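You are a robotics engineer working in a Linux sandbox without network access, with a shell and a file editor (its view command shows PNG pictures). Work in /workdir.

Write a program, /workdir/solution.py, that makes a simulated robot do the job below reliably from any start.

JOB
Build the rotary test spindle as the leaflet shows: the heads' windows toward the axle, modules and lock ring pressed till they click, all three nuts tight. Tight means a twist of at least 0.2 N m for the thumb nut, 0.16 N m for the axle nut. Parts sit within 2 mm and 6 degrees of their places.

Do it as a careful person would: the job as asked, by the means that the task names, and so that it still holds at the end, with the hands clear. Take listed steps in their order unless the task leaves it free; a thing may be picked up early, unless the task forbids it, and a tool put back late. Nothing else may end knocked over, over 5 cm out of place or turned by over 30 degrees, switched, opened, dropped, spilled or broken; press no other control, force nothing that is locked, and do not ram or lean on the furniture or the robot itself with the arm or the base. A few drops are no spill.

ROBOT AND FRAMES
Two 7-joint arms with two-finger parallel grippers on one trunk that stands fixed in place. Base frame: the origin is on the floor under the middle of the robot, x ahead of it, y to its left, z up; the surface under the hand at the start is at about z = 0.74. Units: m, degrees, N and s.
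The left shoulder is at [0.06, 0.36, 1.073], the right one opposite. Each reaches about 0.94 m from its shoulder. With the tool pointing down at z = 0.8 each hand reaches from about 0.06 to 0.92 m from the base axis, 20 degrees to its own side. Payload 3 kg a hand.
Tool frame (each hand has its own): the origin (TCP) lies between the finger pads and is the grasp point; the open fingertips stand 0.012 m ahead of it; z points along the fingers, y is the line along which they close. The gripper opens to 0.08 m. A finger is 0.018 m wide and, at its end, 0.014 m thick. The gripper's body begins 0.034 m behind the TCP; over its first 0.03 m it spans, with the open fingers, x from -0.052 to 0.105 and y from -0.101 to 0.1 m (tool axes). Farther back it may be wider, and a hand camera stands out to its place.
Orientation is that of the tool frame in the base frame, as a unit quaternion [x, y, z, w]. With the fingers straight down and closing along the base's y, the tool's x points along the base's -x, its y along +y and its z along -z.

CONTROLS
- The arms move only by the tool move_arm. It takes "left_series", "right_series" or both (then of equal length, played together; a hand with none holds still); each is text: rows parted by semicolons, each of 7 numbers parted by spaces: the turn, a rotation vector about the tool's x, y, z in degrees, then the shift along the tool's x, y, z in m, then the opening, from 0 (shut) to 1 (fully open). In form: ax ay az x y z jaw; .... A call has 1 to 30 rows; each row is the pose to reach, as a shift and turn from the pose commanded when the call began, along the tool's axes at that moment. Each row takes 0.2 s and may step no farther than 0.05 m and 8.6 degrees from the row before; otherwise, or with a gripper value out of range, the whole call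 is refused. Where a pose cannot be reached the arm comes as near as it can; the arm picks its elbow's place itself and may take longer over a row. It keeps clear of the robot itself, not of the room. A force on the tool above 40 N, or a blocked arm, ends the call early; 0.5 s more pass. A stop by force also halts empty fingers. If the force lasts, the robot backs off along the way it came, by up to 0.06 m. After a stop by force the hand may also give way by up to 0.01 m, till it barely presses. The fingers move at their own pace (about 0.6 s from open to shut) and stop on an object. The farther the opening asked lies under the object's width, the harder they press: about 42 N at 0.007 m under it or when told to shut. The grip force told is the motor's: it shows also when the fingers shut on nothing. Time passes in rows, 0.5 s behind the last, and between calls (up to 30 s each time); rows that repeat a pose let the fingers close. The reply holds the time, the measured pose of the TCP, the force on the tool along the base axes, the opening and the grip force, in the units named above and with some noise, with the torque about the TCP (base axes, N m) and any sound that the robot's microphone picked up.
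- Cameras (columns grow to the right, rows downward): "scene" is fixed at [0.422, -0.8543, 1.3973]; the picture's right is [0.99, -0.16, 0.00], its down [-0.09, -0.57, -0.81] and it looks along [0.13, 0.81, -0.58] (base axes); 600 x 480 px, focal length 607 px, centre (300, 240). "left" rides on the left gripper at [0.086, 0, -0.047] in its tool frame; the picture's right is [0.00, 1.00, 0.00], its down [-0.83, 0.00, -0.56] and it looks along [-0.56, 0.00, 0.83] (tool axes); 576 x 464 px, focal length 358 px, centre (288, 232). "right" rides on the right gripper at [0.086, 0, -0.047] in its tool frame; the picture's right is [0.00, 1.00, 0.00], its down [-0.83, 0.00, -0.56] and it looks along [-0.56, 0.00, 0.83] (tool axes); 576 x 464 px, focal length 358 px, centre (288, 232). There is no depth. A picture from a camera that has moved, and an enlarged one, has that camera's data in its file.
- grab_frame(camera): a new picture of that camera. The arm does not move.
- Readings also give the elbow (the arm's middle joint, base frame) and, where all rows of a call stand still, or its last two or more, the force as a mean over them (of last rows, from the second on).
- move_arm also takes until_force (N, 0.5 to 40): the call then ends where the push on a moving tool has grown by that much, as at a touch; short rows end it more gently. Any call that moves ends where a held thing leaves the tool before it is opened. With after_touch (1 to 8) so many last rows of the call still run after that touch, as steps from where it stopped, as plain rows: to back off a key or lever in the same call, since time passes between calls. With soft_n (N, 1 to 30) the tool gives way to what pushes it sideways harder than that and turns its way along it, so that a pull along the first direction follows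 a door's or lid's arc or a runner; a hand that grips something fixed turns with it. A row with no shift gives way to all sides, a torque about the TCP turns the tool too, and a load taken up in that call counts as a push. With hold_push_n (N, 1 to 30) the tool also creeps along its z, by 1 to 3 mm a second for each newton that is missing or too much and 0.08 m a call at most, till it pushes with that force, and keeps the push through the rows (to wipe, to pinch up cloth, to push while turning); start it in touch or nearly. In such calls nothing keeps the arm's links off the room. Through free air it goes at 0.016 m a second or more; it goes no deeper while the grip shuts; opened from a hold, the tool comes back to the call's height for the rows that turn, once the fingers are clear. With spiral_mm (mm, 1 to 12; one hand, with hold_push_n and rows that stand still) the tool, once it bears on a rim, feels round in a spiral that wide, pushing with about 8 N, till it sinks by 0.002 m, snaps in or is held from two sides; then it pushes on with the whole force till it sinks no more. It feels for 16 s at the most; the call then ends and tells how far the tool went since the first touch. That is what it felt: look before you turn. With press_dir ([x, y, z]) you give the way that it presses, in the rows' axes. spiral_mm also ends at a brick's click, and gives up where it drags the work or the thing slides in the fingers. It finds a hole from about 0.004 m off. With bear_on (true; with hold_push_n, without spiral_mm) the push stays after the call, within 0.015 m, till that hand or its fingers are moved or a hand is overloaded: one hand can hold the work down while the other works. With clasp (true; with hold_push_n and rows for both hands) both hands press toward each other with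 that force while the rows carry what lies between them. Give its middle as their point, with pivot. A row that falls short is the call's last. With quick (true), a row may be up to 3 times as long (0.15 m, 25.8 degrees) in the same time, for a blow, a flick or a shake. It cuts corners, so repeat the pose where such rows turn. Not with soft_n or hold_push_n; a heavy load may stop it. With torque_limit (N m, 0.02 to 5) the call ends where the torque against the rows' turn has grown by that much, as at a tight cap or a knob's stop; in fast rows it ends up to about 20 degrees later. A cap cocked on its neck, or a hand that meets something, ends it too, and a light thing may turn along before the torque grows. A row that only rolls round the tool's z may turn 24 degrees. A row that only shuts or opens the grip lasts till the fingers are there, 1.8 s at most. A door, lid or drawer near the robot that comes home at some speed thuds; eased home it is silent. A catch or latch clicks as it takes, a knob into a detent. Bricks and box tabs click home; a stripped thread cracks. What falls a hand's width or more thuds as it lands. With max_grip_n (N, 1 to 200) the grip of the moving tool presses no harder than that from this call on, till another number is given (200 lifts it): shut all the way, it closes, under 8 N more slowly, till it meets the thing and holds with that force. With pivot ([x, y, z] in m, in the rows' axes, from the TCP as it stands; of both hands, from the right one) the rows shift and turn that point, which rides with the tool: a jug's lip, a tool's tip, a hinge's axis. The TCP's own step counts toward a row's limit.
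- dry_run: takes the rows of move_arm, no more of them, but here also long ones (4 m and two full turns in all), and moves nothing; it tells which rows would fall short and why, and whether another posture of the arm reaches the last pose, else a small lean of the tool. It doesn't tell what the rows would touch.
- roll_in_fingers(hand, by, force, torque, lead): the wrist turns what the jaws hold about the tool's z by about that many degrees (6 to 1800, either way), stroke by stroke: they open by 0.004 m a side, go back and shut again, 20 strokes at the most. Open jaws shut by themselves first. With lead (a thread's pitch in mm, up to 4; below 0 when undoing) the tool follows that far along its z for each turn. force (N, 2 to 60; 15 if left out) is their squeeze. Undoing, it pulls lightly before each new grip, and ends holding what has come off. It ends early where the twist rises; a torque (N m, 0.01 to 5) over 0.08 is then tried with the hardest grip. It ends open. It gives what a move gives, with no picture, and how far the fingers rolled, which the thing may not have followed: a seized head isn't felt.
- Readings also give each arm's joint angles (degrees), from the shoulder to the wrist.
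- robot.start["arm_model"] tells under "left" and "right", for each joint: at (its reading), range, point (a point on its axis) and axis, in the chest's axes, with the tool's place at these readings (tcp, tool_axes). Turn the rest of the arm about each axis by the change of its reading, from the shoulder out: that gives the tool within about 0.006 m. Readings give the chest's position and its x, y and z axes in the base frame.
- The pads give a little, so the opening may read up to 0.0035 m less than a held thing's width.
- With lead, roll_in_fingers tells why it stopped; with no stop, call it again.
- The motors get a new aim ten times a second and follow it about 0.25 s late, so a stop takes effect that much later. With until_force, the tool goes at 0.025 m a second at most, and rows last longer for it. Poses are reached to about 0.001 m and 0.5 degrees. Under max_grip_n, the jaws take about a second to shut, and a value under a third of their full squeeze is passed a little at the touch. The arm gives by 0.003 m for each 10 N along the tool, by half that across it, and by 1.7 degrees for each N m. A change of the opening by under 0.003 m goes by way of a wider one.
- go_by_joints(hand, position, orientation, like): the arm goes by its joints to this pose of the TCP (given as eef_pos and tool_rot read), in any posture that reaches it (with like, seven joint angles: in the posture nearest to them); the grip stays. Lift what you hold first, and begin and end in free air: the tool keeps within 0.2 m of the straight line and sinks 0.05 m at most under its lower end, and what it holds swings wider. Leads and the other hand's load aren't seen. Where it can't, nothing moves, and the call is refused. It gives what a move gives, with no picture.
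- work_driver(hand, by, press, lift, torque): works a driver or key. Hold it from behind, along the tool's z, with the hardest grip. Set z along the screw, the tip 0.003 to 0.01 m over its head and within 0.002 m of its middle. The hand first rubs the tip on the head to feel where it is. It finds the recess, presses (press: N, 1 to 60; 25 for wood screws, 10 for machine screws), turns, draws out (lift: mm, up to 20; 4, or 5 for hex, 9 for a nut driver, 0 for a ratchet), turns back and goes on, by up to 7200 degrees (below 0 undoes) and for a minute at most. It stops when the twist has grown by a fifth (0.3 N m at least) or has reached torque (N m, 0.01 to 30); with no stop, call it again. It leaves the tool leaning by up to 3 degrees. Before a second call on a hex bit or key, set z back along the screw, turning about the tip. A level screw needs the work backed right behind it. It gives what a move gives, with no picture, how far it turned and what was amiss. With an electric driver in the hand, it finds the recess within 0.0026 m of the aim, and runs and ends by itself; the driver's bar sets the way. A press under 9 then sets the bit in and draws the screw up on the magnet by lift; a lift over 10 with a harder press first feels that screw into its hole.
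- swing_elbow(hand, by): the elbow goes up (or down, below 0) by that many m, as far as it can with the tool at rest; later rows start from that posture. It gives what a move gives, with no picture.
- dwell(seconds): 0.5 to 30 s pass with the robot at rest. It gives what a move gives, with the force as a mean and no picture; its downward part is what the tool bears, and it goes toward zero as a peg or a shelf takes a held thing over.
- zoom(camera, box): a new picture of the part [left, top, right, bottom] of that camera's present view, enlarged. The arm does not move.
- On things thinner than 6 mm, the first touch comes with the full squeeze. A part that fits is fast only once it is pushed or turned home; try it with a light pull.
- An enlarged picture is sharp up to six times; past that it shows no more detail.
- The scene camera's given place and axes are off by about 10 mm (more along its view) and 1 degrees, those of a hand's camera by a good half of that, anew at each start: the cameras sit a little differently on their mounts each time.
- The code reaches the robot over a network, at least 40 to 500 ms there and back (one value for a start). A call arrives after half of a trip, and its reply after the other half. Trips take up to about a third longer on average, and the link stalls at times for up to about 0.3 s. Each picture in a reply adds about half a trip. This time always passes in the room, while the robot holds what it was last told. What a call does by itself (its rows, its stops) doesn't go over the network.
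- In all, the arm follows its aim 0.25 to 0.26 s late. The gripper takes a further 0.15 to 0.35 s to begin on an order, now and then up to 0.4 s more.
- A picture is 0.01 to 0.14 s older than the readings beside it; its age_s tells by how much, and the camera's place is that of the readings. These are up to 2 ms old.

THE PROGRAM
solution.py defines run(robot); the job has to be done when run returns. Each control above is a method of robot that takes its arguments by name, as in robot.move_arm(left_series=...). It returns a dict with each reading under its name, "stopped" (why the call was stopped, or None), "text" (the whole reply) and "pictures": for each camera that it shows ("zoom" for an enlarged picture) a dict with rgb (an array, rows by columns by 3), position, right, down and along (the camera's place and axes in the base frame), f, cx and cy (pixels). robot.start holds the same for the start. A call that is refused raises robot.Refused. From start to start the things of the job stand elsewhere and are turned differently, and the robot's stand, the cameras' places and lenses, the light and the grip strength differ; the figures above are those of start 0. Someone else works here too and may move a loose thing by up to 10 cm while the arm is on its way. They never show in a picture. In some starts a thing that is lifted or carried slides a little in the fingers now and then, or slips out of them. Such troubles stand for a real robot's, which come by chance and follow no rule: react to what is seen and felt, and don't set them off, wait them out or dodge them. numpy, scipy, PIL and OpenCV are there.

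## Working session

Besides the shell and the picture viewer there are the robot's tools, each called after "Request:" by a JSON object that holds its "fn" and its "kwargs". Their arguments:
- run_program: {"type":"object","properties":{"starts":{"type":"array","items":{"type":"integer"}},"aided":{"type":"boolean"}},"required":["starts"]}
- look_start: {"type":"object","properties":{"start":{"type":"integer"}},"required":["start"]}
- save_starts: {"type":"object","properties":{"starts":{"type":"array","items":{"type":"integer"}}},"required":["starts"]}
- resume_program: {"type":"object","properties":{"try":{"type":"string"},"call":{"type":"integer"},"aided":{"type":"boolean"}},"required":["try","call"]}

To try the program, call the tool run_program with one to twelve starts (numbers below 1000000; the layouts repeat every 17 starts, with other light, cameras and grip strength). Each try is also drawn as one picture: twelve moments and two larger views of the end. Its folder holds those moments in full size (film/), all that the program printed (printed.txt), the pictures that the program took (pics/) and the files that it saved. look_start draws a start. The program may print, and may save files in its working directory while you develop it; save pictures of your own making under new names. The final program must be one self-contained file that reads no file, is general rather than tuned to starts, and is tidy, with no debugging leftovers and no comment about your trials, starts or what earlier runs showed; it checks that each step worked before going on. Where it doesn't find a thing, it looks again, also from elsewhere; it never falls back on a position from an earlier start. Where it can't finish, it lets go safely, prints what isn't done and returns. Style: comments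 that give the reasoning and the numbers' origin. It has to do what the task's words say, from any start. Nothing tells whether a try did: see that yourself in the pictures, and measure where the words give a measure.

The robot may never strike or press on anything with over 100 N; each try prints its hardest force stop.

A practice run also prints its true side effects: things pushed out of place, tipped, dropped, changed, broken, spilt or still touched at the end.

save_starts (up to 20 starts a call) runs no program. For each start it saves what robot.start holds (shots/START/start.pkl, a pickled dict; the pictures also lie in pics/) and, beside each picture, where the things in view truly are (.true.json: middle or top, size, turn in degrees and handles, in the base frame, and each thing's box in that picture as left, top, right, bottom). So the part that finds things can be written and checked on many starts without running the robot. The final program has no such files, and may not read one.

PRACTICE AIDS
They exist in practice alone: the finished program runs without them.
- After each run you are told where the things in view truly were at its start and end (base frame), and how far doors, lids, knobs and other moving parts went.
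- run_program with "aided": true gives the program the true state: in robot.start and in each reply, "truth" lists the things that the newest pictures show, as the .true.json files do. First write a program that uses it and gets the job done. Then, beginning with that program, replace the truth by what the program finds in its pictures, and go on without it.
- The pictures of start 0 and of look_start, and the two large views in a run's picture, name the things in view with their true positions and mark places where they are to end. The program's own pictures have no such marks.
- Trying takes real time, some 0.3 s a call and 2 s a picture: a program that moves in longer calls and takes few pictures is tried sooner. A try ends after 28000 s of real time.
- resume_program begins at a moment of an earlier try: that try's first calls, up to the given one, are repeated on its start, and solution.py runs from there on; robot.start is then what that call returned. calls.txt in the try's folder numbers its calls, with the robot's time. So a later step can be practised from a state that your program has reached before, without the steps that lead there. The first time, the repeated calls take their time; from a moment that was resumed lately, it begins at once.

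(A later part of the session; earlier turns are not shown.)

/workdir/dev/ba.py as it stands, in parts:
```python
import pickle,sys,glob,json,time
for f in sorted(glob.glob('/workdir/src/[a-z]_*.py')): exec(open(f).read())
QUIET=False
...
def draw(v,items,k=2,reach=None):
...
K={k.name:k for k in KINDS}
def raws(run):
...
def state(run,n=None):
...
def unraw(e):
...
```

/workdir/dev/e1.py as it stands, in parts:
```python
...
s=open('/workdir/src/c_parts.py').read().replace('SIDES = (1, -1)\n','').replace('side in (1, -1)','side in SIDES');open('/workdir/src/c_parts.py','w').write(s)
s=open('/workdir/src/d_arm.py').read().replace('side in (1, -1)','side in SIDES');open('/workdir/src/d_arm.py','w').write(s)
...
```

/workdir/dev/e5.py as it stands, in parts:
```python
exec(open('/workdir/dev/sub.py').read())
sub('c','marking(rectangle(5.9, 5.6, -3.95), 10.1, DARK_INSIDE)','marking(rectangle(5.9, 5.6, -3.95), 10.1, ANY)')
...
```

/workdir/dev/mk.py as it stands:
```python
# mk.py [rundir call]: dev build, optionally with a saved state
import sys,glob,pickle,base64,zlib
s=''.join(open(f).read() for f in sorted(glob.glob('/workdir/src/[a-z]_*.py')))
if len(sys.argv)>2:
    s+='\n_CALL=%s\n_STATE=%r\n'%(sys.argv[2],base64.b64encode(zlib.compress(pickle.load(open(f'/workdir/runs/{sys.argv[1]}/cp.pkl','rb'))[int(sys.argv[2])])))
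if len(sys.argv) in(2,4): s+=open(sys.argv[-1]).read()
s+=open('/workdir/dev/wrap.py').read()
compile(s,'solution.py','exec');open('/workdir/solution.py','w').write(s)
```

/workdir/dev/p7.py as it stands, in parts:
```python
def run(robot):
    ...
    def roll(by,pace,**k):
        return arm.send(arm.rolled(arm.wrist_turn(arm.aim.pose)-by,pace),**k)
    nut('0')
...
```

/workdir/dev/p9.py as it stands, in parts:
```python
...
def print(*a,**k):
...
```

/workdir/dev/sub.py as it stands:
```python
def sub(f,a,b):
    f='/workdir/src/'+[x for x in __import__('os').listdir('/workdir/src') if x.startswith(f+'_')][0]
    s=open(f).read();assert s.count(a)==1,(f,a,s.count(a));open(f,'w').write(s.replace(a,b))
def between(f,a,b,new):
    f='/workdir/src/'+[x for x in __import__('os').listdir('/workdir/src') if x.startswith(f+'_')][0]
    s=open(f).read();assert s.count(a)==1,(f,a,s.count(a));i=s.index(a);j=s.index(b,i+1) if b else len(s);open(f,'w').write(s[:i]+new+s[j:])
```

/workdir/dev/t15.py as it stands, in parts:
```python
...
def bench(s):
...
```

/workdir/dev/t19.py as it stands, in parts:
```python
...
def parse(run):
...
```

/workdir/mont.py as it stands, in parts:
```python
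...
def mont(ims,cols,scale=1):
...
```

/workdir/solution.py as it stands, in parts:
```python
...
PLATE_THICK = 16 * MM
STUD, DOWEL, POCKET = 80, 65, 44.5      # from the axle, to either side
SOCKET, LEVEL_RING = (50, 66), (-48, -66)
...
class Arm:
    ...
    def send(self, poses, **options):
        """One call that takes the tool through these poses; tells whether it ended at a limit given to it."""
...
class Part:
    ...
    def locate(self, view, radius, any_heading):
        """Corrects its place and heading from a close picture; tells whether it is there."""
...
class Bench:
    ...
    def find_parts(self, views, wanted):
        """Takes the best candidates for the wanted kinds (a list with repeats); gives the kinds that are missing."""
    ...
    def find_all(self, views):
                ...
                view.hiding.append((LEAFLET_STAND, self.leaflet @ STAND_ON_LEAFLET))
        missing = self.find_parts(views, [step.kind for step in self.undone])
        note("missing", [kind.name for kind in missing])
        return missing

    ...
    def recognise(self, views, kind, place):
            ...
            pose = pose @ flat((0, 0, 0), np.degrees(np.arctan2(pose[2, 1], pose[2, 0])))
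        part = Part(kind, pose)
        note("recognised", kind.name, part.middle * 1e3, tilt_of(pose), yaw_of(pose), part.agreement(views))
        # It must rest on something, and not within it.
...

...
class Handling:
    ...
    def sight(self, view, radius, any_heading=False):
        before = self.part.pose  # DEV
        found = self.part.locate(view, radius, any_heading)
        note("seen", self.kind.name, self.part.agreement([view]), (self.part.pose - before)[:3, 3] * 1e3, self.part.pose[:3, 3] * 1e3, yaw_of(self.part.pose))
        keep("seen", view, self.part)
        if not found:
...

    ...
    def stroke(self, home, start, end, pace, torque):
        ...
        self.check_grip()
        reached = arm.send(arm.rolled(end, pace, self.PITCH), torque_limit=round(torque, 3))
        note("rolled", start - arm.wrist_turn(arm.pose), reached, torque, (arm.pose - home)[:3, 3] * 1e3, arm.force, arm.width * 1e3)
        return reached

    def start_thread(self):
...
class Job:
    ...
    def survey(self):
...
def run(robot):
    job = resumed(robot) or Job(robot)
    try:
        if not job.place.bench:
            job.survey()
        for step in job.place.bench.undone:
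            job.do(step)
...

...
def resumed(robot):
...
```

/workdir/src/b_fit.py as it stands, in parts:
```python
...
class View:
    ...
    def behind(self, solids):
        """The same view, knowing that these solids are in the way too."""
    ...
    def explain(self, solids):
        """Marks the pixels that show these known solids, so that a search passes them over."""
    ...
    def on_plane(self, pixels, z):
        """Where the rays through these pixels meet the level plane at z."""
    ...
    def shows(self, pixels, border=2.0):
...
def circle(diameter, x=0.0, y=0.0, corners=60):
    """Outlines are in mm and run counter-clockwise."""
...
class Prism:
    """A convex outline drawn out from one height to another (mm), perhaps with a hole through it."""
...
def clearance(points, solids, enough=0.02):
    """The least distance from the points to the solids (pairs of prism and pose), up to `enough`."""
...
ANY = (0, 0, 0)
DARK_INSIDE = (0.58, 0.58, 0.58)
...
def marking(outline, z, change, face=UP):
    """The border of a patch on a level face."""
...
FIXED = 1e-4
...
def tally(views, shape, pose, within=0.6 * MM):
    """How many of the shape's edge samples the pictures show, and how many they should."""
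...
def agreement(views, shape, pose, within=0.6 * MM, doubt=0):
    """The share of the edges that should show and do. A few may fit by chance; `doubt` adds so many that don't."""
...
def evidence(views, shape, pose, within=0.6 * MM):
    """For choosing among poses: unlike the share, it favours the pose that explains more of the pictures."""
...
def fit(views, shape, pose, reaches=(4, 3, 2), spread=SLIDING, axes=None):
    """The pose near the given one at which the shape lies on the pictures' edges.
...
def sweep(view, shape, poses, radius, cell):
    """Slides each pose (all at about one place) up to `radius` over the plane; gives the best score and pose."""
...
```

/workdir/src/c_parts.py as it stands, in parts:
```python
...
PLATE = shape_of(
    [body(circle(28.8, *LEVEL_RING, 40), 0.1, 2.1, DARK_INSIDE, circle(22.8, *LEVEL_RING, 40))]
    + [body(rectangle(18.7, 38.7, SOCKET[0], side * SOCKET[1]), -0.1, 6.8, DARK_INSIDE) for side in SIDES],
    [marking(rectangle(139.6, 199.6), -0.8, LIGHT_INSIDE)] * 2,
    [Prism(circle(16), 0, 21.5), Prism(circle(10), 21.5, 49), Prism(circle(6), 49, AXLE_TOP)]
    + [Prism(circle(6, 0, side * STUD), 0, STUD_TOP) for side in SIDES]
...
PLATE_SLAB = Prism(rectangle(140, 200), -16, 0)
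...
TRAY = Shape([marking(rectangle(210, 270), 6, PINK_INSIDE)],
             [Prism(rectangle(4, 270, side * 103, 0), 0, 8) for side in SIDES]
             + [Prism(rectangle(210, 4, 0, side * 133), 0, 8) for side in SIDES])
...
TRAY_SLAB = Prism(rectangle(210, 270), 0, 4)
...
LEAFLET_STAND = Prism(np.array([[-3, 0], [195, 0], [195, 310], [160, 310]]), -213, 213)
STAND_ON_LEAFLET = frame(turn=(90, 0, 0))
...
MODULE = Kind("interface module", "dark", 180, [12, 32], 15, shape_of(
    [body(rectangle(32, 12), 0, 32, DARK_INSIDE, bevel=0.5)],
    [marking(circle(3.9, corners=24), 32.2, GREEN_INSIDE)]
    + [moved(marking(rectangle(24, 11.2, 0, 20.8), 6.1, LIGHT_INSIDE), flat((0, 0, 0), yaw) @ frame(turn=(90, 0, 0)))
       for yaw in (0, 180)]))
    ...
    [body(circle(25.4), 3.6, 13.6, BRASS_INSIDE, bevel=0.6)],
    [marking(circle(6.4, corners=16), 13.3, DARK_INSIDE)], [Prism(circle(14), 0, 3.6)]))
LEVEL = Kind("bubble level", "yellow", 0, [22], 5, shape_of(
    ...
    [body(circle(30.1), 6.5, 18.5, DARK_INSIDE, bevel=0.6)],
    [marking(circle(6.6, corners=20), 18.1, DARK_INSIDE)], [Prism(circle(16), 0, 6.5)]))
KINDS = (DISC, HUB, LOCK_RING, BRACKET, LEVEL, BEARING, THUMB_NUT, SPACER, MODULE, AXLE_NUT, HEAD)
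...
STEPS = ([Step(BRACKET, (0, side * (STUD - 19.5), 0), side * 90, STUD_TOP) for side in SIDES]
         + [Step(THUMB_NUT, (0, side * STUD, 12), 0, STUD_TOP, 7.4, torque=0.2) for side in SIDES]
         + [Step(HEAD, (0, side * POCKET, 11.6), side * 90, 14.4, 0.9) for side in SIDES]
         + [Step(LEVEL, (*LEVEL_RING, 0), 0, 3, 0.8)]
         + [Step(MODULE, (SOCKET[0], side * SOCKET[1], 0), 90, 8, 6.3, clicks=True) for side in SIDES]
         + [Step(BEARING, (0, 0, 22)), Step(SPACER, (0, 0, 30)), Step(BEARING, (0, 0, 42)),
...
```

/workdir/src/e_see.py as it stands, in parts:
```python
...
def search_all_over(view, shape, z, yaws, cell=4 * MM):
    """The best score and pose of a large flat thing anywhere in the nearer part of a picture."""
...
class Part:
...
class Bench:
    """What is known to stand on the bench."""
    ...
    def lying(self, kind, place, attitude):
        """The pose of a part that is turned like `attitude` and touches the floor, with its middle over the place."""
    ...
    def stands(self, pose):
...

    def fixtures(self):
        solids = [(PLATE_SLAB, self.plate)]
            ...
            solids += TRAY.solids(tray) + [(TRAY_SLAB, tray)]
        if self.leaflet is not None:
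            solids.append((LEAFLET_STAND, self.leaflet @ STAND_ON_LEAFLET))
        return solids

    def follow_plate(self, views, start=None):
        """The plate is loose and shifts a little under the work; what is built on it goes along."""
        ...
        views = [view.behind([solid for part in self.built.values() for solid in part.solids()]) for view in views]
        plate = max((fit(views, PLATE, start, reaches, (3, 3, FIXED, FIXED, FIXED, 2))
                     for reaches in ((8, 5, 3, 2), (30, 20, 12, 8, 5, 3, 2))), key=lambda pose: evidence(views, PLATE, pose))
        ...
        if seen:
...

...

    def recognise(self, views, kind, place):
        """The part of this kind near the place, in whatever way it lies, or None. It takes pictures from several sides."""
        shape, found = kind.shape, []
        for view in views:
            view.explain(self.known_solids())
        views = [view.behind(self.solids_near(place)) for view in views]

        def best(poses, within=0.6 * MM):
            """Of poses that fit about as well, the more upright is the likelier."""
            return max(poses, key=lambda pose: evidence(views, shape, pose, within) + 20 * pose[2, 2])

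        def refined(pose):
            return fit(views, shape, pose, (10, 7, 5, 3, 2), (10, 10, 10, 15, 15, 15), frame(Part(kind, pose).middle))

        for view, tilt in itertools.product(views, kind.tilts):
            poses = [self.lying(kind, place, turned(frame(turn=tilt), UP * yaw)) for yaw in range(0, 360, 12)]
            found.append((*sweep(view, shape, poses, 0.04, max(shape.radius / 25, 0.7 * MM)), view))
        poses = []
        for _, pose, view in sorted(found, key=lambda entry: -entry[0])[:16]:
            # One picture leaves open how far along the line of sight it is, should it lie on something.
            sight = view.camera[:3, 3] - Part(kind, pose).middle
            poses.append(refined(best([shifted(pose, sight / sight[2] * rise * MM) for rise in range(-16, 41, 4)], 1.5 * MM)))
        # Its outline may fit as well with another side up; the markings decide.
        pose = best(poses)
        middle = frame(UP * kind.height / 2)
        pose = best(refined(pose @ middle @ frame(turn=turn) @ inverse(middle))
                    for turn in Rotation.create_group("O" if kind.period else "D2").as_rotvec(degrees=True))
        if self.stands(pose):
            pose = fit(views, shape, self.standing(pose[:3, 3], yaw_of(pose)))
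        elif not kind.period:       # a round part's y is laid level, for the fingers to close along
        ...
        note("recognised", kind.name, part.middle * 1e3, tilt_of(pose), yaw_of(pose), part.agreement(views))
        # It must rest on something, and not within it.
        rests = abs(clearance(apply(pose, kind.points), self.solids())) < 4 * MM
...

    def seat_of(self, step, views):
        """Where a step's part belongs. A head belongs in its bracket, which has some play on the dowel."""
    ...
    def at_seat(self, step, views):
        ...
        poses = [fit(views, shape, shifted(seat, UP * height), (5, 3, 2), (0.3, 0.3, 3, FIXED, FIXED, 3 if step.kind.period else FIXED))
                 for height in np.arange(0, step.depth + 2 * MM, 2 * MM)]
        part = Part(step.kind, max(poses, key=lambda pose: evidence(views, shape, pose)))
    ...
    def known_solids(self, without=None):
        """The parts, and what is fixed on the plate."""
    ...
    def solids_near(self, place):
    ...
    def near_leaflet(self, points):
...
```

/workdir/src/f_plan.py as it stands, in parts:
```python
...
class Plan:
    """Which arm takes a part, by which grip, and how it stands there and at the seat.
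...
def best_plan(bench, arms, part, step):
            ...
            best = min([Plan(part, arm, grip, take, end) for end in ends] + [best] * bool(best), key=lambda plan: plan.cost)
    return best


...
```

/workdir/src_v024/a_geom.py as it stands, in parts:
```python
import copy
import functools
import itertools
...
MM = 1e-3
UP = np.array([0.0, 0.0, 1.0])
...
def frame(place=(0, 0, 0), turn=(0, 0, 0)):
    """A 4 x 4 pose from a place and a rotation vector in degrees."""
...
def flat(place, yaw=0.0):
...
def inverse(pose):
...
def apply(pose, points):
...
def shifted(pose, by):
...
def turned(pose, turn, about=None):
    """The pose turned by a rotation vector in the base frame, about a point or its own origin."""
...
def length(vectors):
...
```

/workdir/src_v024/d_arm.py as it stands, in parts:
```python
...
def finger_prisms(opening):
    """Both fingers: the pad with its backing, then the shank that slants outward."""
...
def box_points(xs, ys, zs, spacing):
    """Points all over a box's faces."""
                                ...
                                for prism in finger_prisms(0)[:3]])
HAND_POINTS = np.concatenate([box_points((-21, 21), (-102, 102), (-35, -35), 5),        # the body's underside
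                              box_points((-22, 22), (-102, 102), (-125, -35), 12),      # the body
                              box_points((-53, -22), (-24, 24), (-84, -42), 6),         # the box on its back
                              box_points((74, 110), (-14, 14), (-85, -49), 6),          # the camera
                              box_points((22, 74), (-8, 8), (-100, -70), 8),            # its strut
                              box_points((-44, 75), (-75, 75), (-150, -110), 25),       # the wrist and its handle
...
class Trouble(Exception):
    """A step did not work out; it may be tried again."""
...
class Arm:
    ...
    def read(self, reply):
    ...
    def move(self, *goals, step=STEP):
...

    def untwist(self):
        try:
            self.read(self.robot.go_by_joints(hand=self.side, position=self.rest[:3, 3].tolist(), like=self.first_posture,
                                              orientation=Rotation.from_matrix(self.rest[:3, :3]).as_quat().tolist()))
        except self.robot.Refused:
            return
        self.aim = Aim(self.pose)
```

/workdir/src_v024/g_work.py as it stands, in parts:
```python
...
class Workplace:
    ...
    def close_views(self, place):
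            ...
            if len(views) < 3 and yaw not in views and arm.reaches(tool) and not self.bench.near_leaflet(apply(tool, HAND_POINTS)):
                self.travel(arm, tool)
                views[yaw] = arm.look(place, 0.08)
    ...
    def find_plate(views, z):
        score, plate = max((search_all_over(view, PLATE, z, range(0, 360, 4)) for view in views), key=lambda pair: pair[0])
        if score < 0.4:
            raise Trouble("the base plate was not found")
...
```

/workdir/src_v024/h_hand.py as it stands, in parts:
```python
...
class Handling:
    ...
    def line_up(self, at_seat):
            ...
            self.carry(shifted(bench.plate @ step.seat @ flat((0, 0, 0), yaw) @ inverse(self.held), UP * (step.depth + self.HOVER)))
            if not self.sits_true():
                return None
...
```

View /workdir/v/a.jpg

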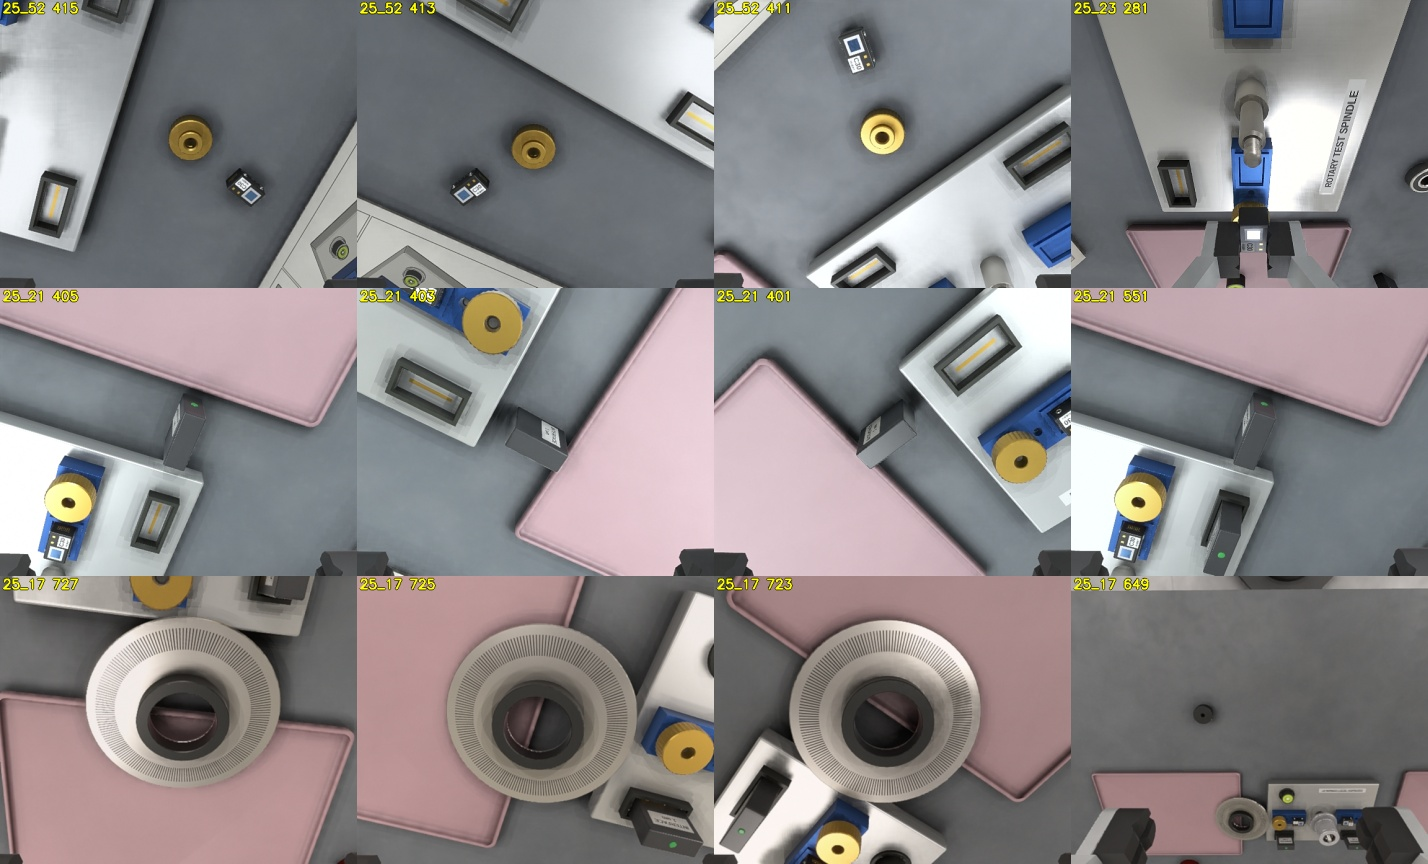

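```bash
cd /workdir && cat > dev/t32.py <<'E'
exec(open('/workdir/dev/ba.py').read())
import re,os
out=[]
for d in sorted(glob.glob('runs/%s_*'%sys.argv[1])):
    run=d[5:];close=[r for r in raws(run) if r[1]=='close'];cps=sorted(pickle.load(open(d+'/cp.pkl','rb')));prev=0
    for l in open(d+'/log.txt'):
        if l[0]!=' ':
            n=int(l.split()[0]);continue
        m=re.match(r'   # recognised (.*) \[(.*)\] (\S+) \S+ (\S+)',l)
        if m:
            raw=[r for r in close if prev<r[0]<=n];b=state(run,min([c for c in cps if c>=n] or [n]))['place'].bench;old=np.array(m[2].split(),float)*MM
            vs=[unraw(r) for r in raw];place=np.mean([v.on_plane(v.size/2,b.z+b.LYING) for v in vs],axis=0)
            out.append((run,n,m[1],place,b.plate,b.trays,b.leaflet,[(p.kind.name,p.pose) for p in b.loose if not(p.kind.name==m[1] and length(p.middle-place)<0.07)]+[(p.kind.name,p.pose) for p in b.built.values()],raw,old,float(m[3]),float(m[4])))
        prev=n
pickle.dump(out,open('dev/rec%s.pkl'%sys.argv[1],'wb'));print(len(out))
E
python3 dev/t32.py 025
cat > dev/t33.py <<'E'
exec(open('/workdir/dev/ba.py').read())
np.set_printoptions(precision=0);last=[];cv2.setNumThreads(1)
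def note(*a): last[:]=a
R=pickle.load(open('/workdir/dev/rec%s.pkl'%sys.argv[1],'rb'))
def one(i):
    run,n,name,place,plate,trays,leaflet,loose,raw,old,tilt,sc=R[i]
    b=Bench(plate);b.trays=trays;b.leaflet=leaflet;b.loose=[Part(K[k],p) for k,p in loose]
    t=time.time();p=b.recognise([unraw(r) for r in raw],K[name],place)
    same=(not p and sc<0.5) or (p and sc>0.7 and length(p.middle-old)<2*MM and abs(last[3]-tilt)<6)
    if not same: print(i,run[9:],n,name[-6:],place[:2]*1e3,'old',old*1e3,'t%.0f %.2f'%(tilt,sc),'new',last[2],'t%.0f %.2f'%(last[3],last[5]),'ok' if p else 'NONE',flush=True)
    return time.time()-t
import multiprocessing as mp
print('mean s',np.mean(mp.get_context('fork').Pool(2).map(one,[int(a) for a in sys.argv[2:]] or range(len(R)),1)))
E
cat > /tmp/e.py <<'E'
exec(open('/workdir/dev/sub.py').read())
sub('c','''    [marking(circle(6.4, corners=16), 13.3, DARK_INSIDE)], [Prism(circle(14), 0, 3.6)]))''','''    [marking(circle(6.4, corners=16), 13.3, DARK_INSIDE), marking(circle(6.4, corners=16), 0.3, DARK_INSIDE, -UP),
     marking(circle(13.6, corners=30), 0, ANY, -UP)], [Prism(circle(14), 0, 3.6)]))''')
sub('c','''    [marking(circle(6.6, corners=20), 18.1, DARK_INSIDE)], [Prism(circle(16), 0, 6.5)]))''','''    [marking(circle(6.6, corners=20), z, DARK_INSIDE, face) for z, face in ((18.1, UP), (0.4, -UP))],
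    [Prism(circle(16), 0, 6.5)]))''')
between('e','    def recognise(self','        # Its outline may fit','''    def recognise(self, views, kind, place):
        """The part of this kind near the place, however it lies, or None. It takes pictures from several sides."""
        shape, solids = kind.shape, self.solids()
        for view in views:
            view.explain(self.known_solids())
        views = [view.behind(self.solids_near(place) + [(PLATE_SLAB, shifted(self.plate, -UP * MM))]) for view in views]

        def gap(pose):
            """A part must rest on something, and not within it."""
            return abs(clearance(apply(pose, kind.points), solids))

        def best(poses, within=0.6 * MM):
            """Of poses that fit about as well, the more upright is the likelier."""
            return max(poses, key=lambda pose: (evidence(views, shape, pose, within) + 20 * pose[2, 2]
                                                - 30 * max(gap(pose) - 2 * within, 0) / MM))

        def refined(pose):
            return fit(views, shape, pose, (10, 7, 5, 3, 2), (10, 10, 10, 15, 15, 15), frame(Part(kind, pose).middle))

        poses = []
        for tilt in kind.tilts:
            starts = [self.lying(kind, place, turned(frame(turn=tilt), UP * yaw)) for yaw in range(0, 360, 12)]
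            found = [(*sweep(view, shape, starts, 0.04, max(shape.radius / 25, 0.7 * MM)), view) for view in views]
            for _, pose, view in sorted(found, key=lambda entry: -entry[0])[:2]:
                # One picture leaves open how far along the line of sight it is, should it lie on something.
                sight = view.camera[:3, 3] - Part(kind, pose).middle
                along = [shifted(pose, sight / sight[2] * rise * MM) for rise in range(-16, 41, 4)]
                poses.append(refined(best(along, 1.5 * MM)))
''')
between('e','        # It must rest on something','    def seat_of','''        return part if gap(pose) < 4 * MM and agreement(views, shape, pose, doubt=40) > 0.56 else None

''')
E
python3 /tmp/e.py; export OMP_NUM_THREADS=1 OPENBLAS_NUM_THREADS=1; timeout 570 python3 dev/t33.py 025
```

```text
94
4 17 657 e disc [ 675. -172.] old [ 677. -138.  838.] t89 0.35 new [ 677. -170.  756.] t7 0.78 ok
12 17 788 e disc [593. -34.] old [592. -34. 767.] t24 0.93 new [612. -22. 809.] t89 0.37 NONE
19 20 742 le hub [ 598. -218.] old [ 599. -218.  761.] t0 0.70 new [ 599. -218.  761.] t0 0.67 ok
22 21 405 module [704.   6.] old [717. -28. 747.] t75 0.54 new [706.  18. 755.] t90 0.45 NONE
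25 21 426 module [ 582. -113.] old [595. -78. 763.] t154 0.50 new [ 613. -102.  745.] t92 0.94 NONE
26 21 432 module [ 640. -186.] old [ 614. -189.  774.] t66 0.50 new [ 629. -182.  746.] t90 0.00 NONE
28 21 490 module [705.   6.] old [718. -28. 747.] t75 0.51 new [706.  18. 755.] t89 0.44 NONE
29 21 496 module [ 709. -185.] old [ 712. -187.  754.] t101 0.56 new [ 713. -183.  771.] t166 0.50 NONE
32 21 515 module [ 836. -138.] old [ 875. -144.  752.] t41 0.58 new [843. -93. 778.] t116 0.42 NONE
34 21 551 module [705.   6.] old [707.   8. 755.] t90 0.73 new [707.  18. 755.] t90 0.45 NONE
46 22 779 e disc [ 631. -107.] old [ 627. -106.  767.] t24 0.84 new [ 626. -102.  758.] t156 0.63 NONE
58 29 559 module [ 734. -213.] old [ 710. -182.  750.] t64 0.60 new [ 703. -188.  779.] t8 0.64 ok
82 52 415 mb nut [716.  25.] old [722.  27. 743.] t2 0.79 new [722.  27. 747.] t178 0.88 ok
83 52 464 mb nut [468. -87.] old [470. -89. 743.] t1 0.79 new [470. -89. 746.] t179 0.90 ok
86 52 505 mb nut [468. -87.] old [470. -89. 743.] t4 0.81 new [470. -89. 746.] t178 0.90 ok
90 52 556 mb nut [468. -87.] old [470. -89. 743.] t2 0.80 new [470. -89. 747.] t179 0.92 ok
91 52 602 mb nut [468. -87.] old [470. -90. 743.] t1 0.82 new [470. -90. 747.] t179 0.91 ok
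92 52 650 mb nut [468. -88.] old [470. -90. 743.] t1 0.82 new [470. -90. 747.] t180 0.90 ok
93 52 698 mb nut [467. -88.] old [469. -90. 743.] t3 0.79 new [469. -90. 747.] t179 0.89 ok
mean s 6.174211233220202
```

```bash
cd /workdir && cat > /tmp/e.py <<'E'
exec(open('/workdir/dev/sub.py').read())
between('e','        def best(poses','        # Its outline may fit','''        def merit(pose):
            """Of poses that fit about as well, the more upright is the likelier."""
            return evidence(views, shape, pose) + 20 * pose[2, 2] - 30 * max(gap(pose) / MM - 1.5, 0)

        def refined(pose):
            return fit(views, shape, pose, (10, 7, 5, 3, 2), (10, 10, 10, 15, 15, 15), frame(Part(kind, pose).middle))

        poses = []
        for view, tilt in itertools.product(views, kind.tilts):
            starts = [self.lying(kind, place, turned(frame(turn=tilt), UP * yaw)) for yaw in range(0, 360, 12)]
            _, pose = sweep(view, shape, starts, 0.04, max(shape.radius / 25, 0.7 * MM))
            # One picture leaves open how far along the line of sight it is, should it lie on something.
            sight = view.camera[:3, 3] - Part(kind, pose).middle
            along = [shifted(pose, sight / sight[2] * rise * MM) for rise in range(-16, 41, 4)]
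            poses.append(refined(max(along, key=lambda pose: evidence(views, shape, pose, 1.5 * MM))))
''')
between('e','        pose = best(poses)','        if self.stands(pose)','''        middle = frame(UP * kind.height / 2)
        turns = Rotation.create_group("O" if kind.period else "D2").as_rotvec(degrees=True)
        pose = max((refined(pose @ middle @ frame(turn=turn) @ inverse(middle))
                    for pose in sorted(poses, key=merit)[-3:] for turn in turns), key=merit)
''')
E
python3 /tmp/e.py; export OMP_NUM_THREADS=1 OPENBLAS_NUM_THREADS=1; timeout 570 python3 dev/t33.py 025 4 12 22 28 34 46 58 82 83
cat > /tmp/a.py <<'E'
exec(open('/workdir/dev/ba.py').read())
R=pickle.load(open('/workdir/dev/rec025.pkl','rb'));ims=[]
run,n,name,place,plate,trays,leaflet,loose,raw,old,tilt,sc=R[34];vs=[unraw(r) for r in raw];B=Bench(plate);sh=MODULE.shape
ps=[fit(vs,sh,p,(5,3,2),(3,3,3,5,5,15),frame(old)) for y in range(0,360,15) for p in [B.lying(MODULE,old,turned(frame(turn=(0,90,0)),UP*y))]]
p=max(ps,key=lambda p:evidence(vs,sh,p));print(Part(MODULE,p).middle,tally(vs,sh,p))
for v in vs: ims.append(draw(v,[(sh,p)],3,2)[450:950,620:1120])
cv2.imwrite('v/a.jpg',mont(ims,3,0.9))
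E
python3 /tmp/a.py
```

```text
4 17 657 e disc [ 675. -172.] old [ 677. -138.  838.] t89 0.35 new [ 677. -170.  756.] t7 0.78 ok
22 21 405 module [704.   6.] old [717. -28. 747.] t75 0.54 new [708.  11. 756.] t103 0.48 NONE
28 21 490 module [705.   6.] old [718. -28. 747.] t75 0.51 new [709. -15. 771.] t155 0.40 NONE
46 22 779 e disc [ 631. -107.] old [ 627. -106.  767.] t24 0.84 new [ 626. -102.  758.] t156 0.63 NONE
34 21 551 module [705.   6.] old [707.   8. 755.] t90 0.73 new [707.  18. 755.] t90 0.45 NONE
82 52 415 mb nut [716.  25.] old [722.  27. 743.] t2 0.79 new [722.  27. 747.] t178 0.88 ok
58 29 559 module [ 734. -213.] old [ 710. -182.  750.] t64 0.60 new [ 718. -196.  749.] t55 0.62 NONE
83 52 464 mb nut [468. -87.] old [470. -89. 743.] t1 0.79 new [470. -89. 746.] t179 0.90 ok
mean s 8.80254997147454
[0.707 0.008 0.755] (np.int64(251), 340)
```

View /workdir/v/a.jpg

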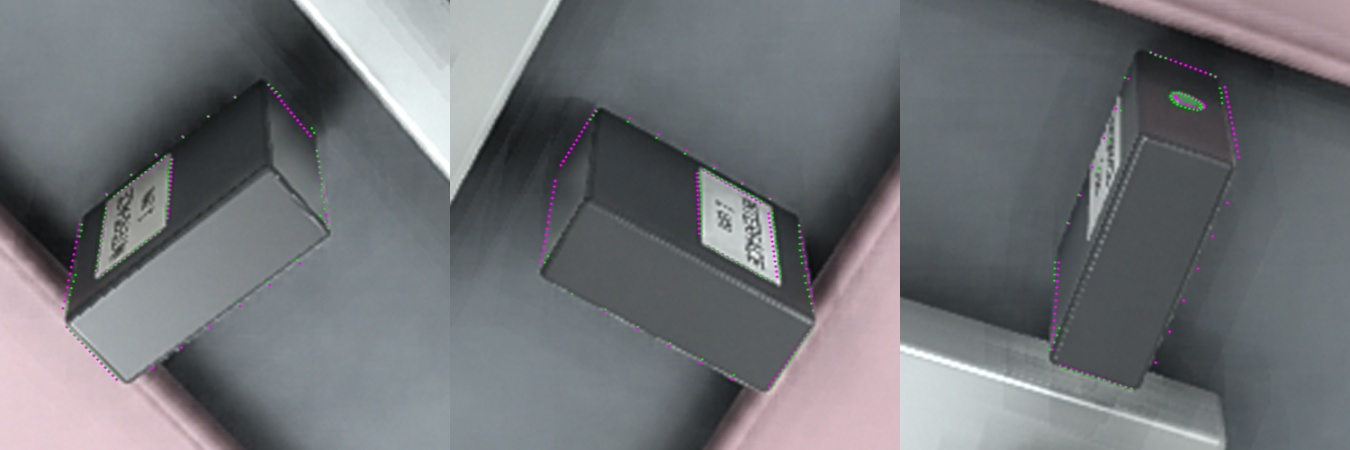

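```bash
cd /workdir && cat > /tmp/e.py <<'E'
exec(open('/workdir/dev/sub.py').read())
sub('e','''        for view, tilt in itertools.product(views, kind.tilts):
            starts = [self.lying(kind, place, turned(frame(turn=tilt), UP * yaw)) for yaw in range(0, 360, 12)]
''','''        for view, tilt, yaws in itertools.product(views, kind.tilts, np.arange(0, 360, 12).reshape(3, -1)):
            starts = [self.lying(kind, place, turned(frame(turn=tilt), UP * yaw)) for yaw in yaws]
''')
sub('e','''            poses.append(refined(max(along, key=lambda pose: evidence(views, shape, pose, 1.5 * MM))))
''','''            poses.append(max(along, key=promise))
        poses = [refined(pose) for pose in sorted(poses, key=promise)[-40:]]
''')
sub('e','''        def merit(pose):''','''        def promise(pose):
            return evidence(views, shape, pose, 1.5 * MM)

        def merit(pose):''')
E
python3 /tmp/e.py; export OMP_NUM_THREADS=1 OPENBLAS_NUM_THREADS=1; timeout 570 python3 dev/t33.py 025 4 12 22 28 34 46 58 82
```

```text
4 17 657 e disc [ 675. -172.] old [ 677. -138.  838.] t89 0.35 new [ 677. -170.  756.] t7 0.78 ok
22 21 405 module [704.   6.] old [717. -28. 747.] t75 0.54 new [706.   8. 755.] t90 0.81 ok
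28 21 490 module [705.   6.] old [718. -28. 747.] t75 0.51 new [706.   8. 755.] t90 0.80 ok
82 52 415 mb nut [716.  25.] old [722.  27. 743.] t2 0.79 new [722.  27. 747.] t178 0.89 ok
58 29 559 module [ 734. -213.] old [ 710. -182.  750.] t64 0.60 new [ 716. -207.  745.] t90 0.65 NONE
mean s 18.096339970827103
```

```bash
cd /workdir && export OMP_NUM_THREADS=1 OPENBLAS_NUM_THREADS=1; cat > /tmp/a.py <<'E'
exec(open('/workdir/dev/ba.py').read())
import re
for d in sorted(glob.glob('runs/025_*')):
    o=[];name=None;L=open(d+'/log.txt').read().split('\n')
    for i,l in enumerate(L):
        if '=====' in l and 'over' not in l: name=l
        if '# plate' in l: py=float(re.findall(r'\[(.*?)\]',l)[1].split()[1])
        if name and 'read head' in name and '# pressed' in l:
            p,f=[np.array(x.split(),float) for x in re.findall(r'\[(.*?)\]',l)];y=float(re.search(r'p=\[(.*?)\]',L[i-1])[1].split(',')[1]);s=np.sign(y-py)
            o.append('%.2f(%.1f)'%(p[1]*s,f[1]*s))
    print(*o,end=' | ')
E
python3 /tmp/a.py; (python3 dev/t33.py 025 > /tmp/r025.txt 2>&1; python3 dev/t30.py > /tmp/r023.txt 2>&1) > /dev/null 2>&1 &
```

```text
0.53(1.0) 0.73(4.0) | 0.63(4.2) 1.08(0.7) | 0.78(1.5) -0.01(3.6) | 0.48(2.3) 0.25(-1.8) | 0.03(2.1) 0.70(2.0) | 0.48(2.2) -0.01(-1.5) | 0.84(5.3) -0.34(1.3) | -0.08(-3.8) -0.24(1.8) | 0.25(4.8) -0.16(-2.3) |  | 
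```

```bash
cd /workdir && cat > dev/final.py <<'E'
# builds the self-contained program without the development hooks
import glob,re,ast
s=''.join(open(f).read() for f in sorted(glob.glob('/workdir/src/[a-z]_*.py')))
s=''.join(l for l in s.splitlines(True) if not re.match(r'\s*(note|keep|checkpoint|checkpoint_over)\(',l) and '# DEV' not in l)
for a,b in (('resumed(robot) or ',''),('        if not job.place.bench:\n            job.survey()\n','        job.survey()\n'),
            ('        missing = self.find_parts(views, [step.kind for step in self.undone])\n        return missing\n','        return self.find_parts(views, [step.kind for step in self.undone])\n'),
            ('        found = self.part.locate(view, radius, any_heading)\n        if not found:\n','        if not self.part.locate(view, radius, any_heading):\n'),
            ('        part = Part(kind, pose)\n        return part if','        return Part(kind, pose) if'),
            ('        reached = arm.send(','        return arm.send('),('        return reached\n','')):
    assert s.count(a)==1,a;s=s.replace(a,b)
tree=ast.parse(s);open('/workdir/solution.py','w').write(s)
for i,l in enumerate(s.split('\n'),1):
    if len(l)>120: print(i,l)
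words=re.findall(r'[A-Za-z_]\w*',s)
names={n.name for n in ast.walk(tree) if isinstance(n,(ast.FunctionDef,ast.ClassDef))}|{n.id for n in ast.walk(tree) if isinstance(n,ast.Name) and isinstance(n.ctx,ast.Store)}|{n.attr for n in ast.walk(tree) if isinstance(n,ast.Attribute) and isinstance(n.ctx,ast.Store)}
used={n.id for n in ast.walk(tree) if isinstance(n,ast.Name) and isinstance(n.ctx,ast.Load)}|{n.attr for n in ast.walk(tree) if isinstance(n,ast.Attribute) and isinstance(n.ctx,ast.Load)}
import builtins
args={a.arg for n in ast.walk(tree) if isinstance(n,ast.arguments) for a in n.args+n.kwonlyargs+[x for x in(n.vararg,n.kwarg) if x]}
print('unused',names-used,'undefined',{n.id for n in ast.walk(tree) if isinstance(n,ast.Name)}-names-args-set(dir(builtins)),len(s.split('\n')),'lines')
E
python3 - <<'E'
exec(open('/workdir/dev/sub.py').read())
sub('c','STUD, DOWEL, POCKET = 80, 65, 44.5      #','STUD, DOWEL, POCKET = 80, 65, 45        #')
E
python3 dev/final.py
```

```text
701 FINGER_POINTS = np.concatenate([box_points(*np.column_stack([prism.corners.min(axis=0), prism.corners.max(axis=0)]) / MM, 3)
960             self.read(self.robot.go_by_joints(hand=self.side, position=self.rest[:3, 3].tolist(), like=self.first_posture,
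1111                      for reaches in ((8, 5, 3, 2), (30, 20, 12, 8, 5, 3, 2))), key=lambda pose: evidence(views, PLATE, pose))
1252         poses = [fit(views, shape, shifted(seat, UP * height), (5, 3, 2), (0.3, 0.3, 3, FIXED, FIXED, 3 if step.kind.period else FIXED))
1278         return self.leaflet is not None and clearance(points, [(LEAFLET_STAND, self.leaflet @ STAND_ON_LEAFLET)]) < 0.011
1439             best = min([Plan(part, arm, grip, take, end) for end in ends] + [best] * bool(best), key=lambda plan: plan.cost)
1516             if len(views) < 3 and yaw not in views and arm.reaches(tool) and not self.bench.near_leaflet(apply(tool, HAND_POINTS)):
1523         score, plate = max((search_all_over(view, PLATE, z, range(0, 360, 4)) for view in views), key=lambda pair: pair[0])
1748             self.carry(shifted(bench.plate @ step.seat @ flat((0, 0, 0), yaw) @ inverse(self.held), UP * (step.depth + self.HOVER)))
unused {'run', '_'} undefined {'np', 'copy', 'Rotation', 'itertools', 'mishap', 'functools', 'refusal', 'cv2'} 1989 lines
```

```bash
cd /workdir && cat > /tmp/e.py <<'E'
exec(open('/workdir/dev/sub.py').read())
sub('a','import copy\n','''"""Builds the rotary test spindle, step by step as its leaflet shows.

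The hand cameras are measured on the base plate, and all parts are found by fitting their edges to the
pictures. Each part is then looked at closely, taken, measured in the fingers, lowered onto its seat by
feel, pressed or screwed home, and checked there. After a mishap the bench is mapped anew, and the part is
taken up again from wherever it has got to.
"""
import copy
''')
between('d','FINGER_POINTS = ','HAND_POINTS =','''FINGER_POINTS = np.concatenate([box_points(*zip(prism.corners.min(axis=0) / MM, prism.corners.max(axis=0) / MM), 3)
                                for prism in finger_prisms(0)[:3]])
''')
between('d','    def untwist','        except self.robot.Refused:\n            return','''    def untwist(self):
        orientation = Rotation.from_matrix(self.rest[:3, :3]).as_quat().tolist()
        try:
            self.read(self.robot.go_by_joints(hand=self.side, position=self.rest[:3, 3].tolist(),
                                              orientation=orientation, like=self.first_posture))
''')
between('e','        plate = max((fit(views, PLATE, start','        seen =','''        fits = [fit(views, PLATE, start, reaches, (3, 3, FIXED, FIXED, FIXED, 2))
                for reaches in ((8, 5, 3, 2), (30, 20, 12, 8, 5, 3, 2))]
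        plate = max(fits, key=lambda pose: evidence(views, PLATE, pose))
''')
between('e','        poses = [fit(views, shape, shifted(seat','                 for height','''        spread = (0.3, 0.3, 3, FIXED, FIXED, 3 if step.kind.period else FIXED)
        poses = [fit(views, shape, shifted(seat, UP * height), (5, 3, 2), spread)
''')
between('e','    def fixtures','    def follow_plate','''    def leaflet_solids(self):
        return [] if self.leaflet is None else [(LEAFLET_STAND, self.leaflet @ STAND_ON_LEAFLET)]

    def fixtures(self):
        trays = [(prism, tray) for tray in self.trays for prism in TRAY.prisms + [TRAY_SLAB]]
        return [(PLATE_SLAB, self.plate)] + trays + self.leaflet_solids()

''')
between('e','        if self.leaflet is not None:\n            for view','        missing =','''        for view in views:
            view.hiding += self.leaflet_solids()
''')
between('e','        return self.leaflet is not None and clearance','','''        return clearance(points, self.leaflet_solids()) < 0.011
''')
between('f','            best = min([Plan(','    return best\n','''            plans = [Plan(part, arm, grip, take, end) for end in ends] + ([best] if best else [])
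            best = min(plans, key=lambda plan: plan.cost)
''')
between('g','            if len(views) < 3 and','                self.travel(arm, tool)','''            wanted = len(views) < 3 and yaw not in views
            if wanted and arm.reaches(tool) and not self.bench.near_leaflet(apply(tool, HAND_POINTS)):
''')
between('g','        score, plate = max((search','        if score < 0.4','''        found = [search_all_over(view, PLATE, z, range(0, 360, 4)) for view in views]
        score, plate = max(found, key=lambda pair: pair[0])
''')
between('h','            self.carry(shifted(bench.plate','            if not self.sits_true','''            home = bench.plate @ step.seat @ flat((0, 0, 0), yaw) @ inverse(self.held)
            self.carry(shifted(home, UP * (step.depth + self.HOVER)))
''')
E
python3 /tmp/e.py; python3 dev/final.py
cat > dev/p10.py <<'E'

_DROPS=[];_RNG=[]
def _chance(self,p):
    if not _RNG: _RNG.append(np.random.default_rng(int(self.arm.focal*100+self.arm.pose[0,3]*1e5)))
    hit=_RNG[0].random()<p and len(_DROPS)<7 and self.step not in _DROPS and len(_DROPS)<=STEPS.index(self.step)/2.4+0.5
    if hit: _DROPS.append(self.step)
    return hit
_insert,_stroke,_press=Handling.insert,Handling.stroke,Handling.press
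def _ins(self,home):
    if _chance(self,0.36):
        arm=self.arm;r=_RNG[0];arm.move(shifted(arm.aim.pose,(*r.normal(0,0.0007,2),r.choice([0.001,0.012,0.025]))))
        arm.set_fingers(arm.width+0.008);arm.move(shifted(arm.aim.pose,UP*0.02));arm.set_fingers(0)
        raise Trouble('DROP')
    _insert(self,home)
def _str(self,*a):
    r=_stroke(self,*a)
    if _chance(self,0.25 if r else 0.05): raise Trouble('MIDSCREW')
    return r
def _prs(self,home):
    _press(self,home)
    if _chance(self,0.15 if self.step.clicks else 0.03): raise Trouble('PRESSED')
Handling.insert,Handling.stroke,Handling.press=_ins,_str,_prs
_print=print
def print(*a,**k):
    if k or not str(a[0]).startswith('Trying'): _print(*a,**k)
E
sleep 500; cat /tmp/r025.txt
```

```text
unused {'_', 'run'} undefined {'itertools', 'cv2', 'refusal', 'mishap', 'copy', 'functools', 'Rotation', 'np'} 2001 lines
4 17 657 e disc [ 675. -172.] old [ 677. -138.  838.] t89 0.35 new [ 677. -170.  756.] t7 0.78 ok
9 17 692 e disc [ 715. -131.] old [ 705. -115.  780.] t128 0.30 new [ 677. -169.  756.] t7 0.82 ok
19 20 742 le hub [ 598. -218.] old [ 599. -218.  761.] t0 0.70 new [ 599. -218.  761.] t0 0.67 ok
22 21 405 module [704.   6.] old [717. -28. 747.] t75 0.54 new [706.   8. 755.] t90 0.81 ok
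25 21 426 module [ 582. -113.] old [595. -78. 763.] t154 0.50 new [603. -96. 750.] t93 0.41 NONE
26 21 432 module [ 640. -186.] old [ 614. -189.  774.] t66 0.50 new [ 653. -197.  758.] t13 0.28 NONE
28 21 490 module [705.   6.] old [718. -28. 747.] t75 0.51 new [706.   8. 755.] t90 0.80 ok
29 21 496 module [ 709. -185.] old [ 712. -187.  754.] t101 0.56 new [ 715. -183.  742.] t84 1.00 NONE
32 21 515 module [ 836. -138.] old [ 875. -144.  752.] t41 0.58 new [838. -90. 774.] t89 0.31 NONE
58 29 559 module [ 734. -213.] old [ 710. -182.  750.] t64 0.60 new [ 716. -207.  745.] t90 0.65 NONE
```

```bash
sleep 560; cat /tmp/r025.txt | cut -c1-130| tail -n +9; cut -c1-70 /tmp/r023.txt | awk '{printf "%s %s %s %s; ",$1,$2,$3,$4}'
```

```text
32 21 515 module [ 836. -138.] old [ 875. -144.  752.] t41 0.58 new [838. -90. 774.] t89 0.31 NONE
58 29 559 module [ 734. -213.] old [ 710. -182.  750.] t64 0.60 new [ 716. -207.  745.] t90 0.65 NONE
82 52 415 mb nut [716.  25.] old [722.  27. 743.] t2 0.79 new [722.  27. 747.] t178 0.89 ok
83 52 464 mb nut [468. -87.] old [470. -89. 743.] t1 0.79 new [470. -89. 746.] t179 0.90 ok
86 52 505 mb nut [468. -87.] old [470. -89. 743.] t4 0.81 new [470. -89. 746.] t178 0.90 ok
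90 52 556 mb nut [468. -87.] old [470. -89. 743.] t2 0.80 new [470. -89. 747.] t179 0.92 ok
91 52 602 mb nut [468. -87.] old [470. -90. 743.] t1 0.82 new [470. -90. 747.] t179 0.90 ok
92 52 650 mb nut [468. -88.] old [470. -90. 743.] t1 0.82 new [470. -90. 746.] t180 0.91 ok
93 52 698 mb nut [467. -88.] old [469. -90. 743.] t3 0.79 new [469. -90. 747.] t179 0.90 ok
mean s 14.695253123628332
0 module t90 rest; 1 spacer t90 rest; 2 le nut t39; 3 le hub t172; 4 le hub t179; 5 le hub t103; 6 module t90 rest; 7 e disc t4; 8 le hub t103; 9 le hub t102; 10 module t91 rest; 11 racket t14 rest; 12 e disc t0; 13 mb nut t0; 14 d head t177; 15 d head t177; 16 d head t176; 17 d head t177; 18 e disc t0; 19 level t0 rest; 20 racket t21 rest; 21 d head t0; 22 d head t0; 
```

```bash
cd /workdir && python3 dev/mk.py dev/p10.py && rm -rf src_v026 && cp -r src src_v026
```

```text
(no output)
```

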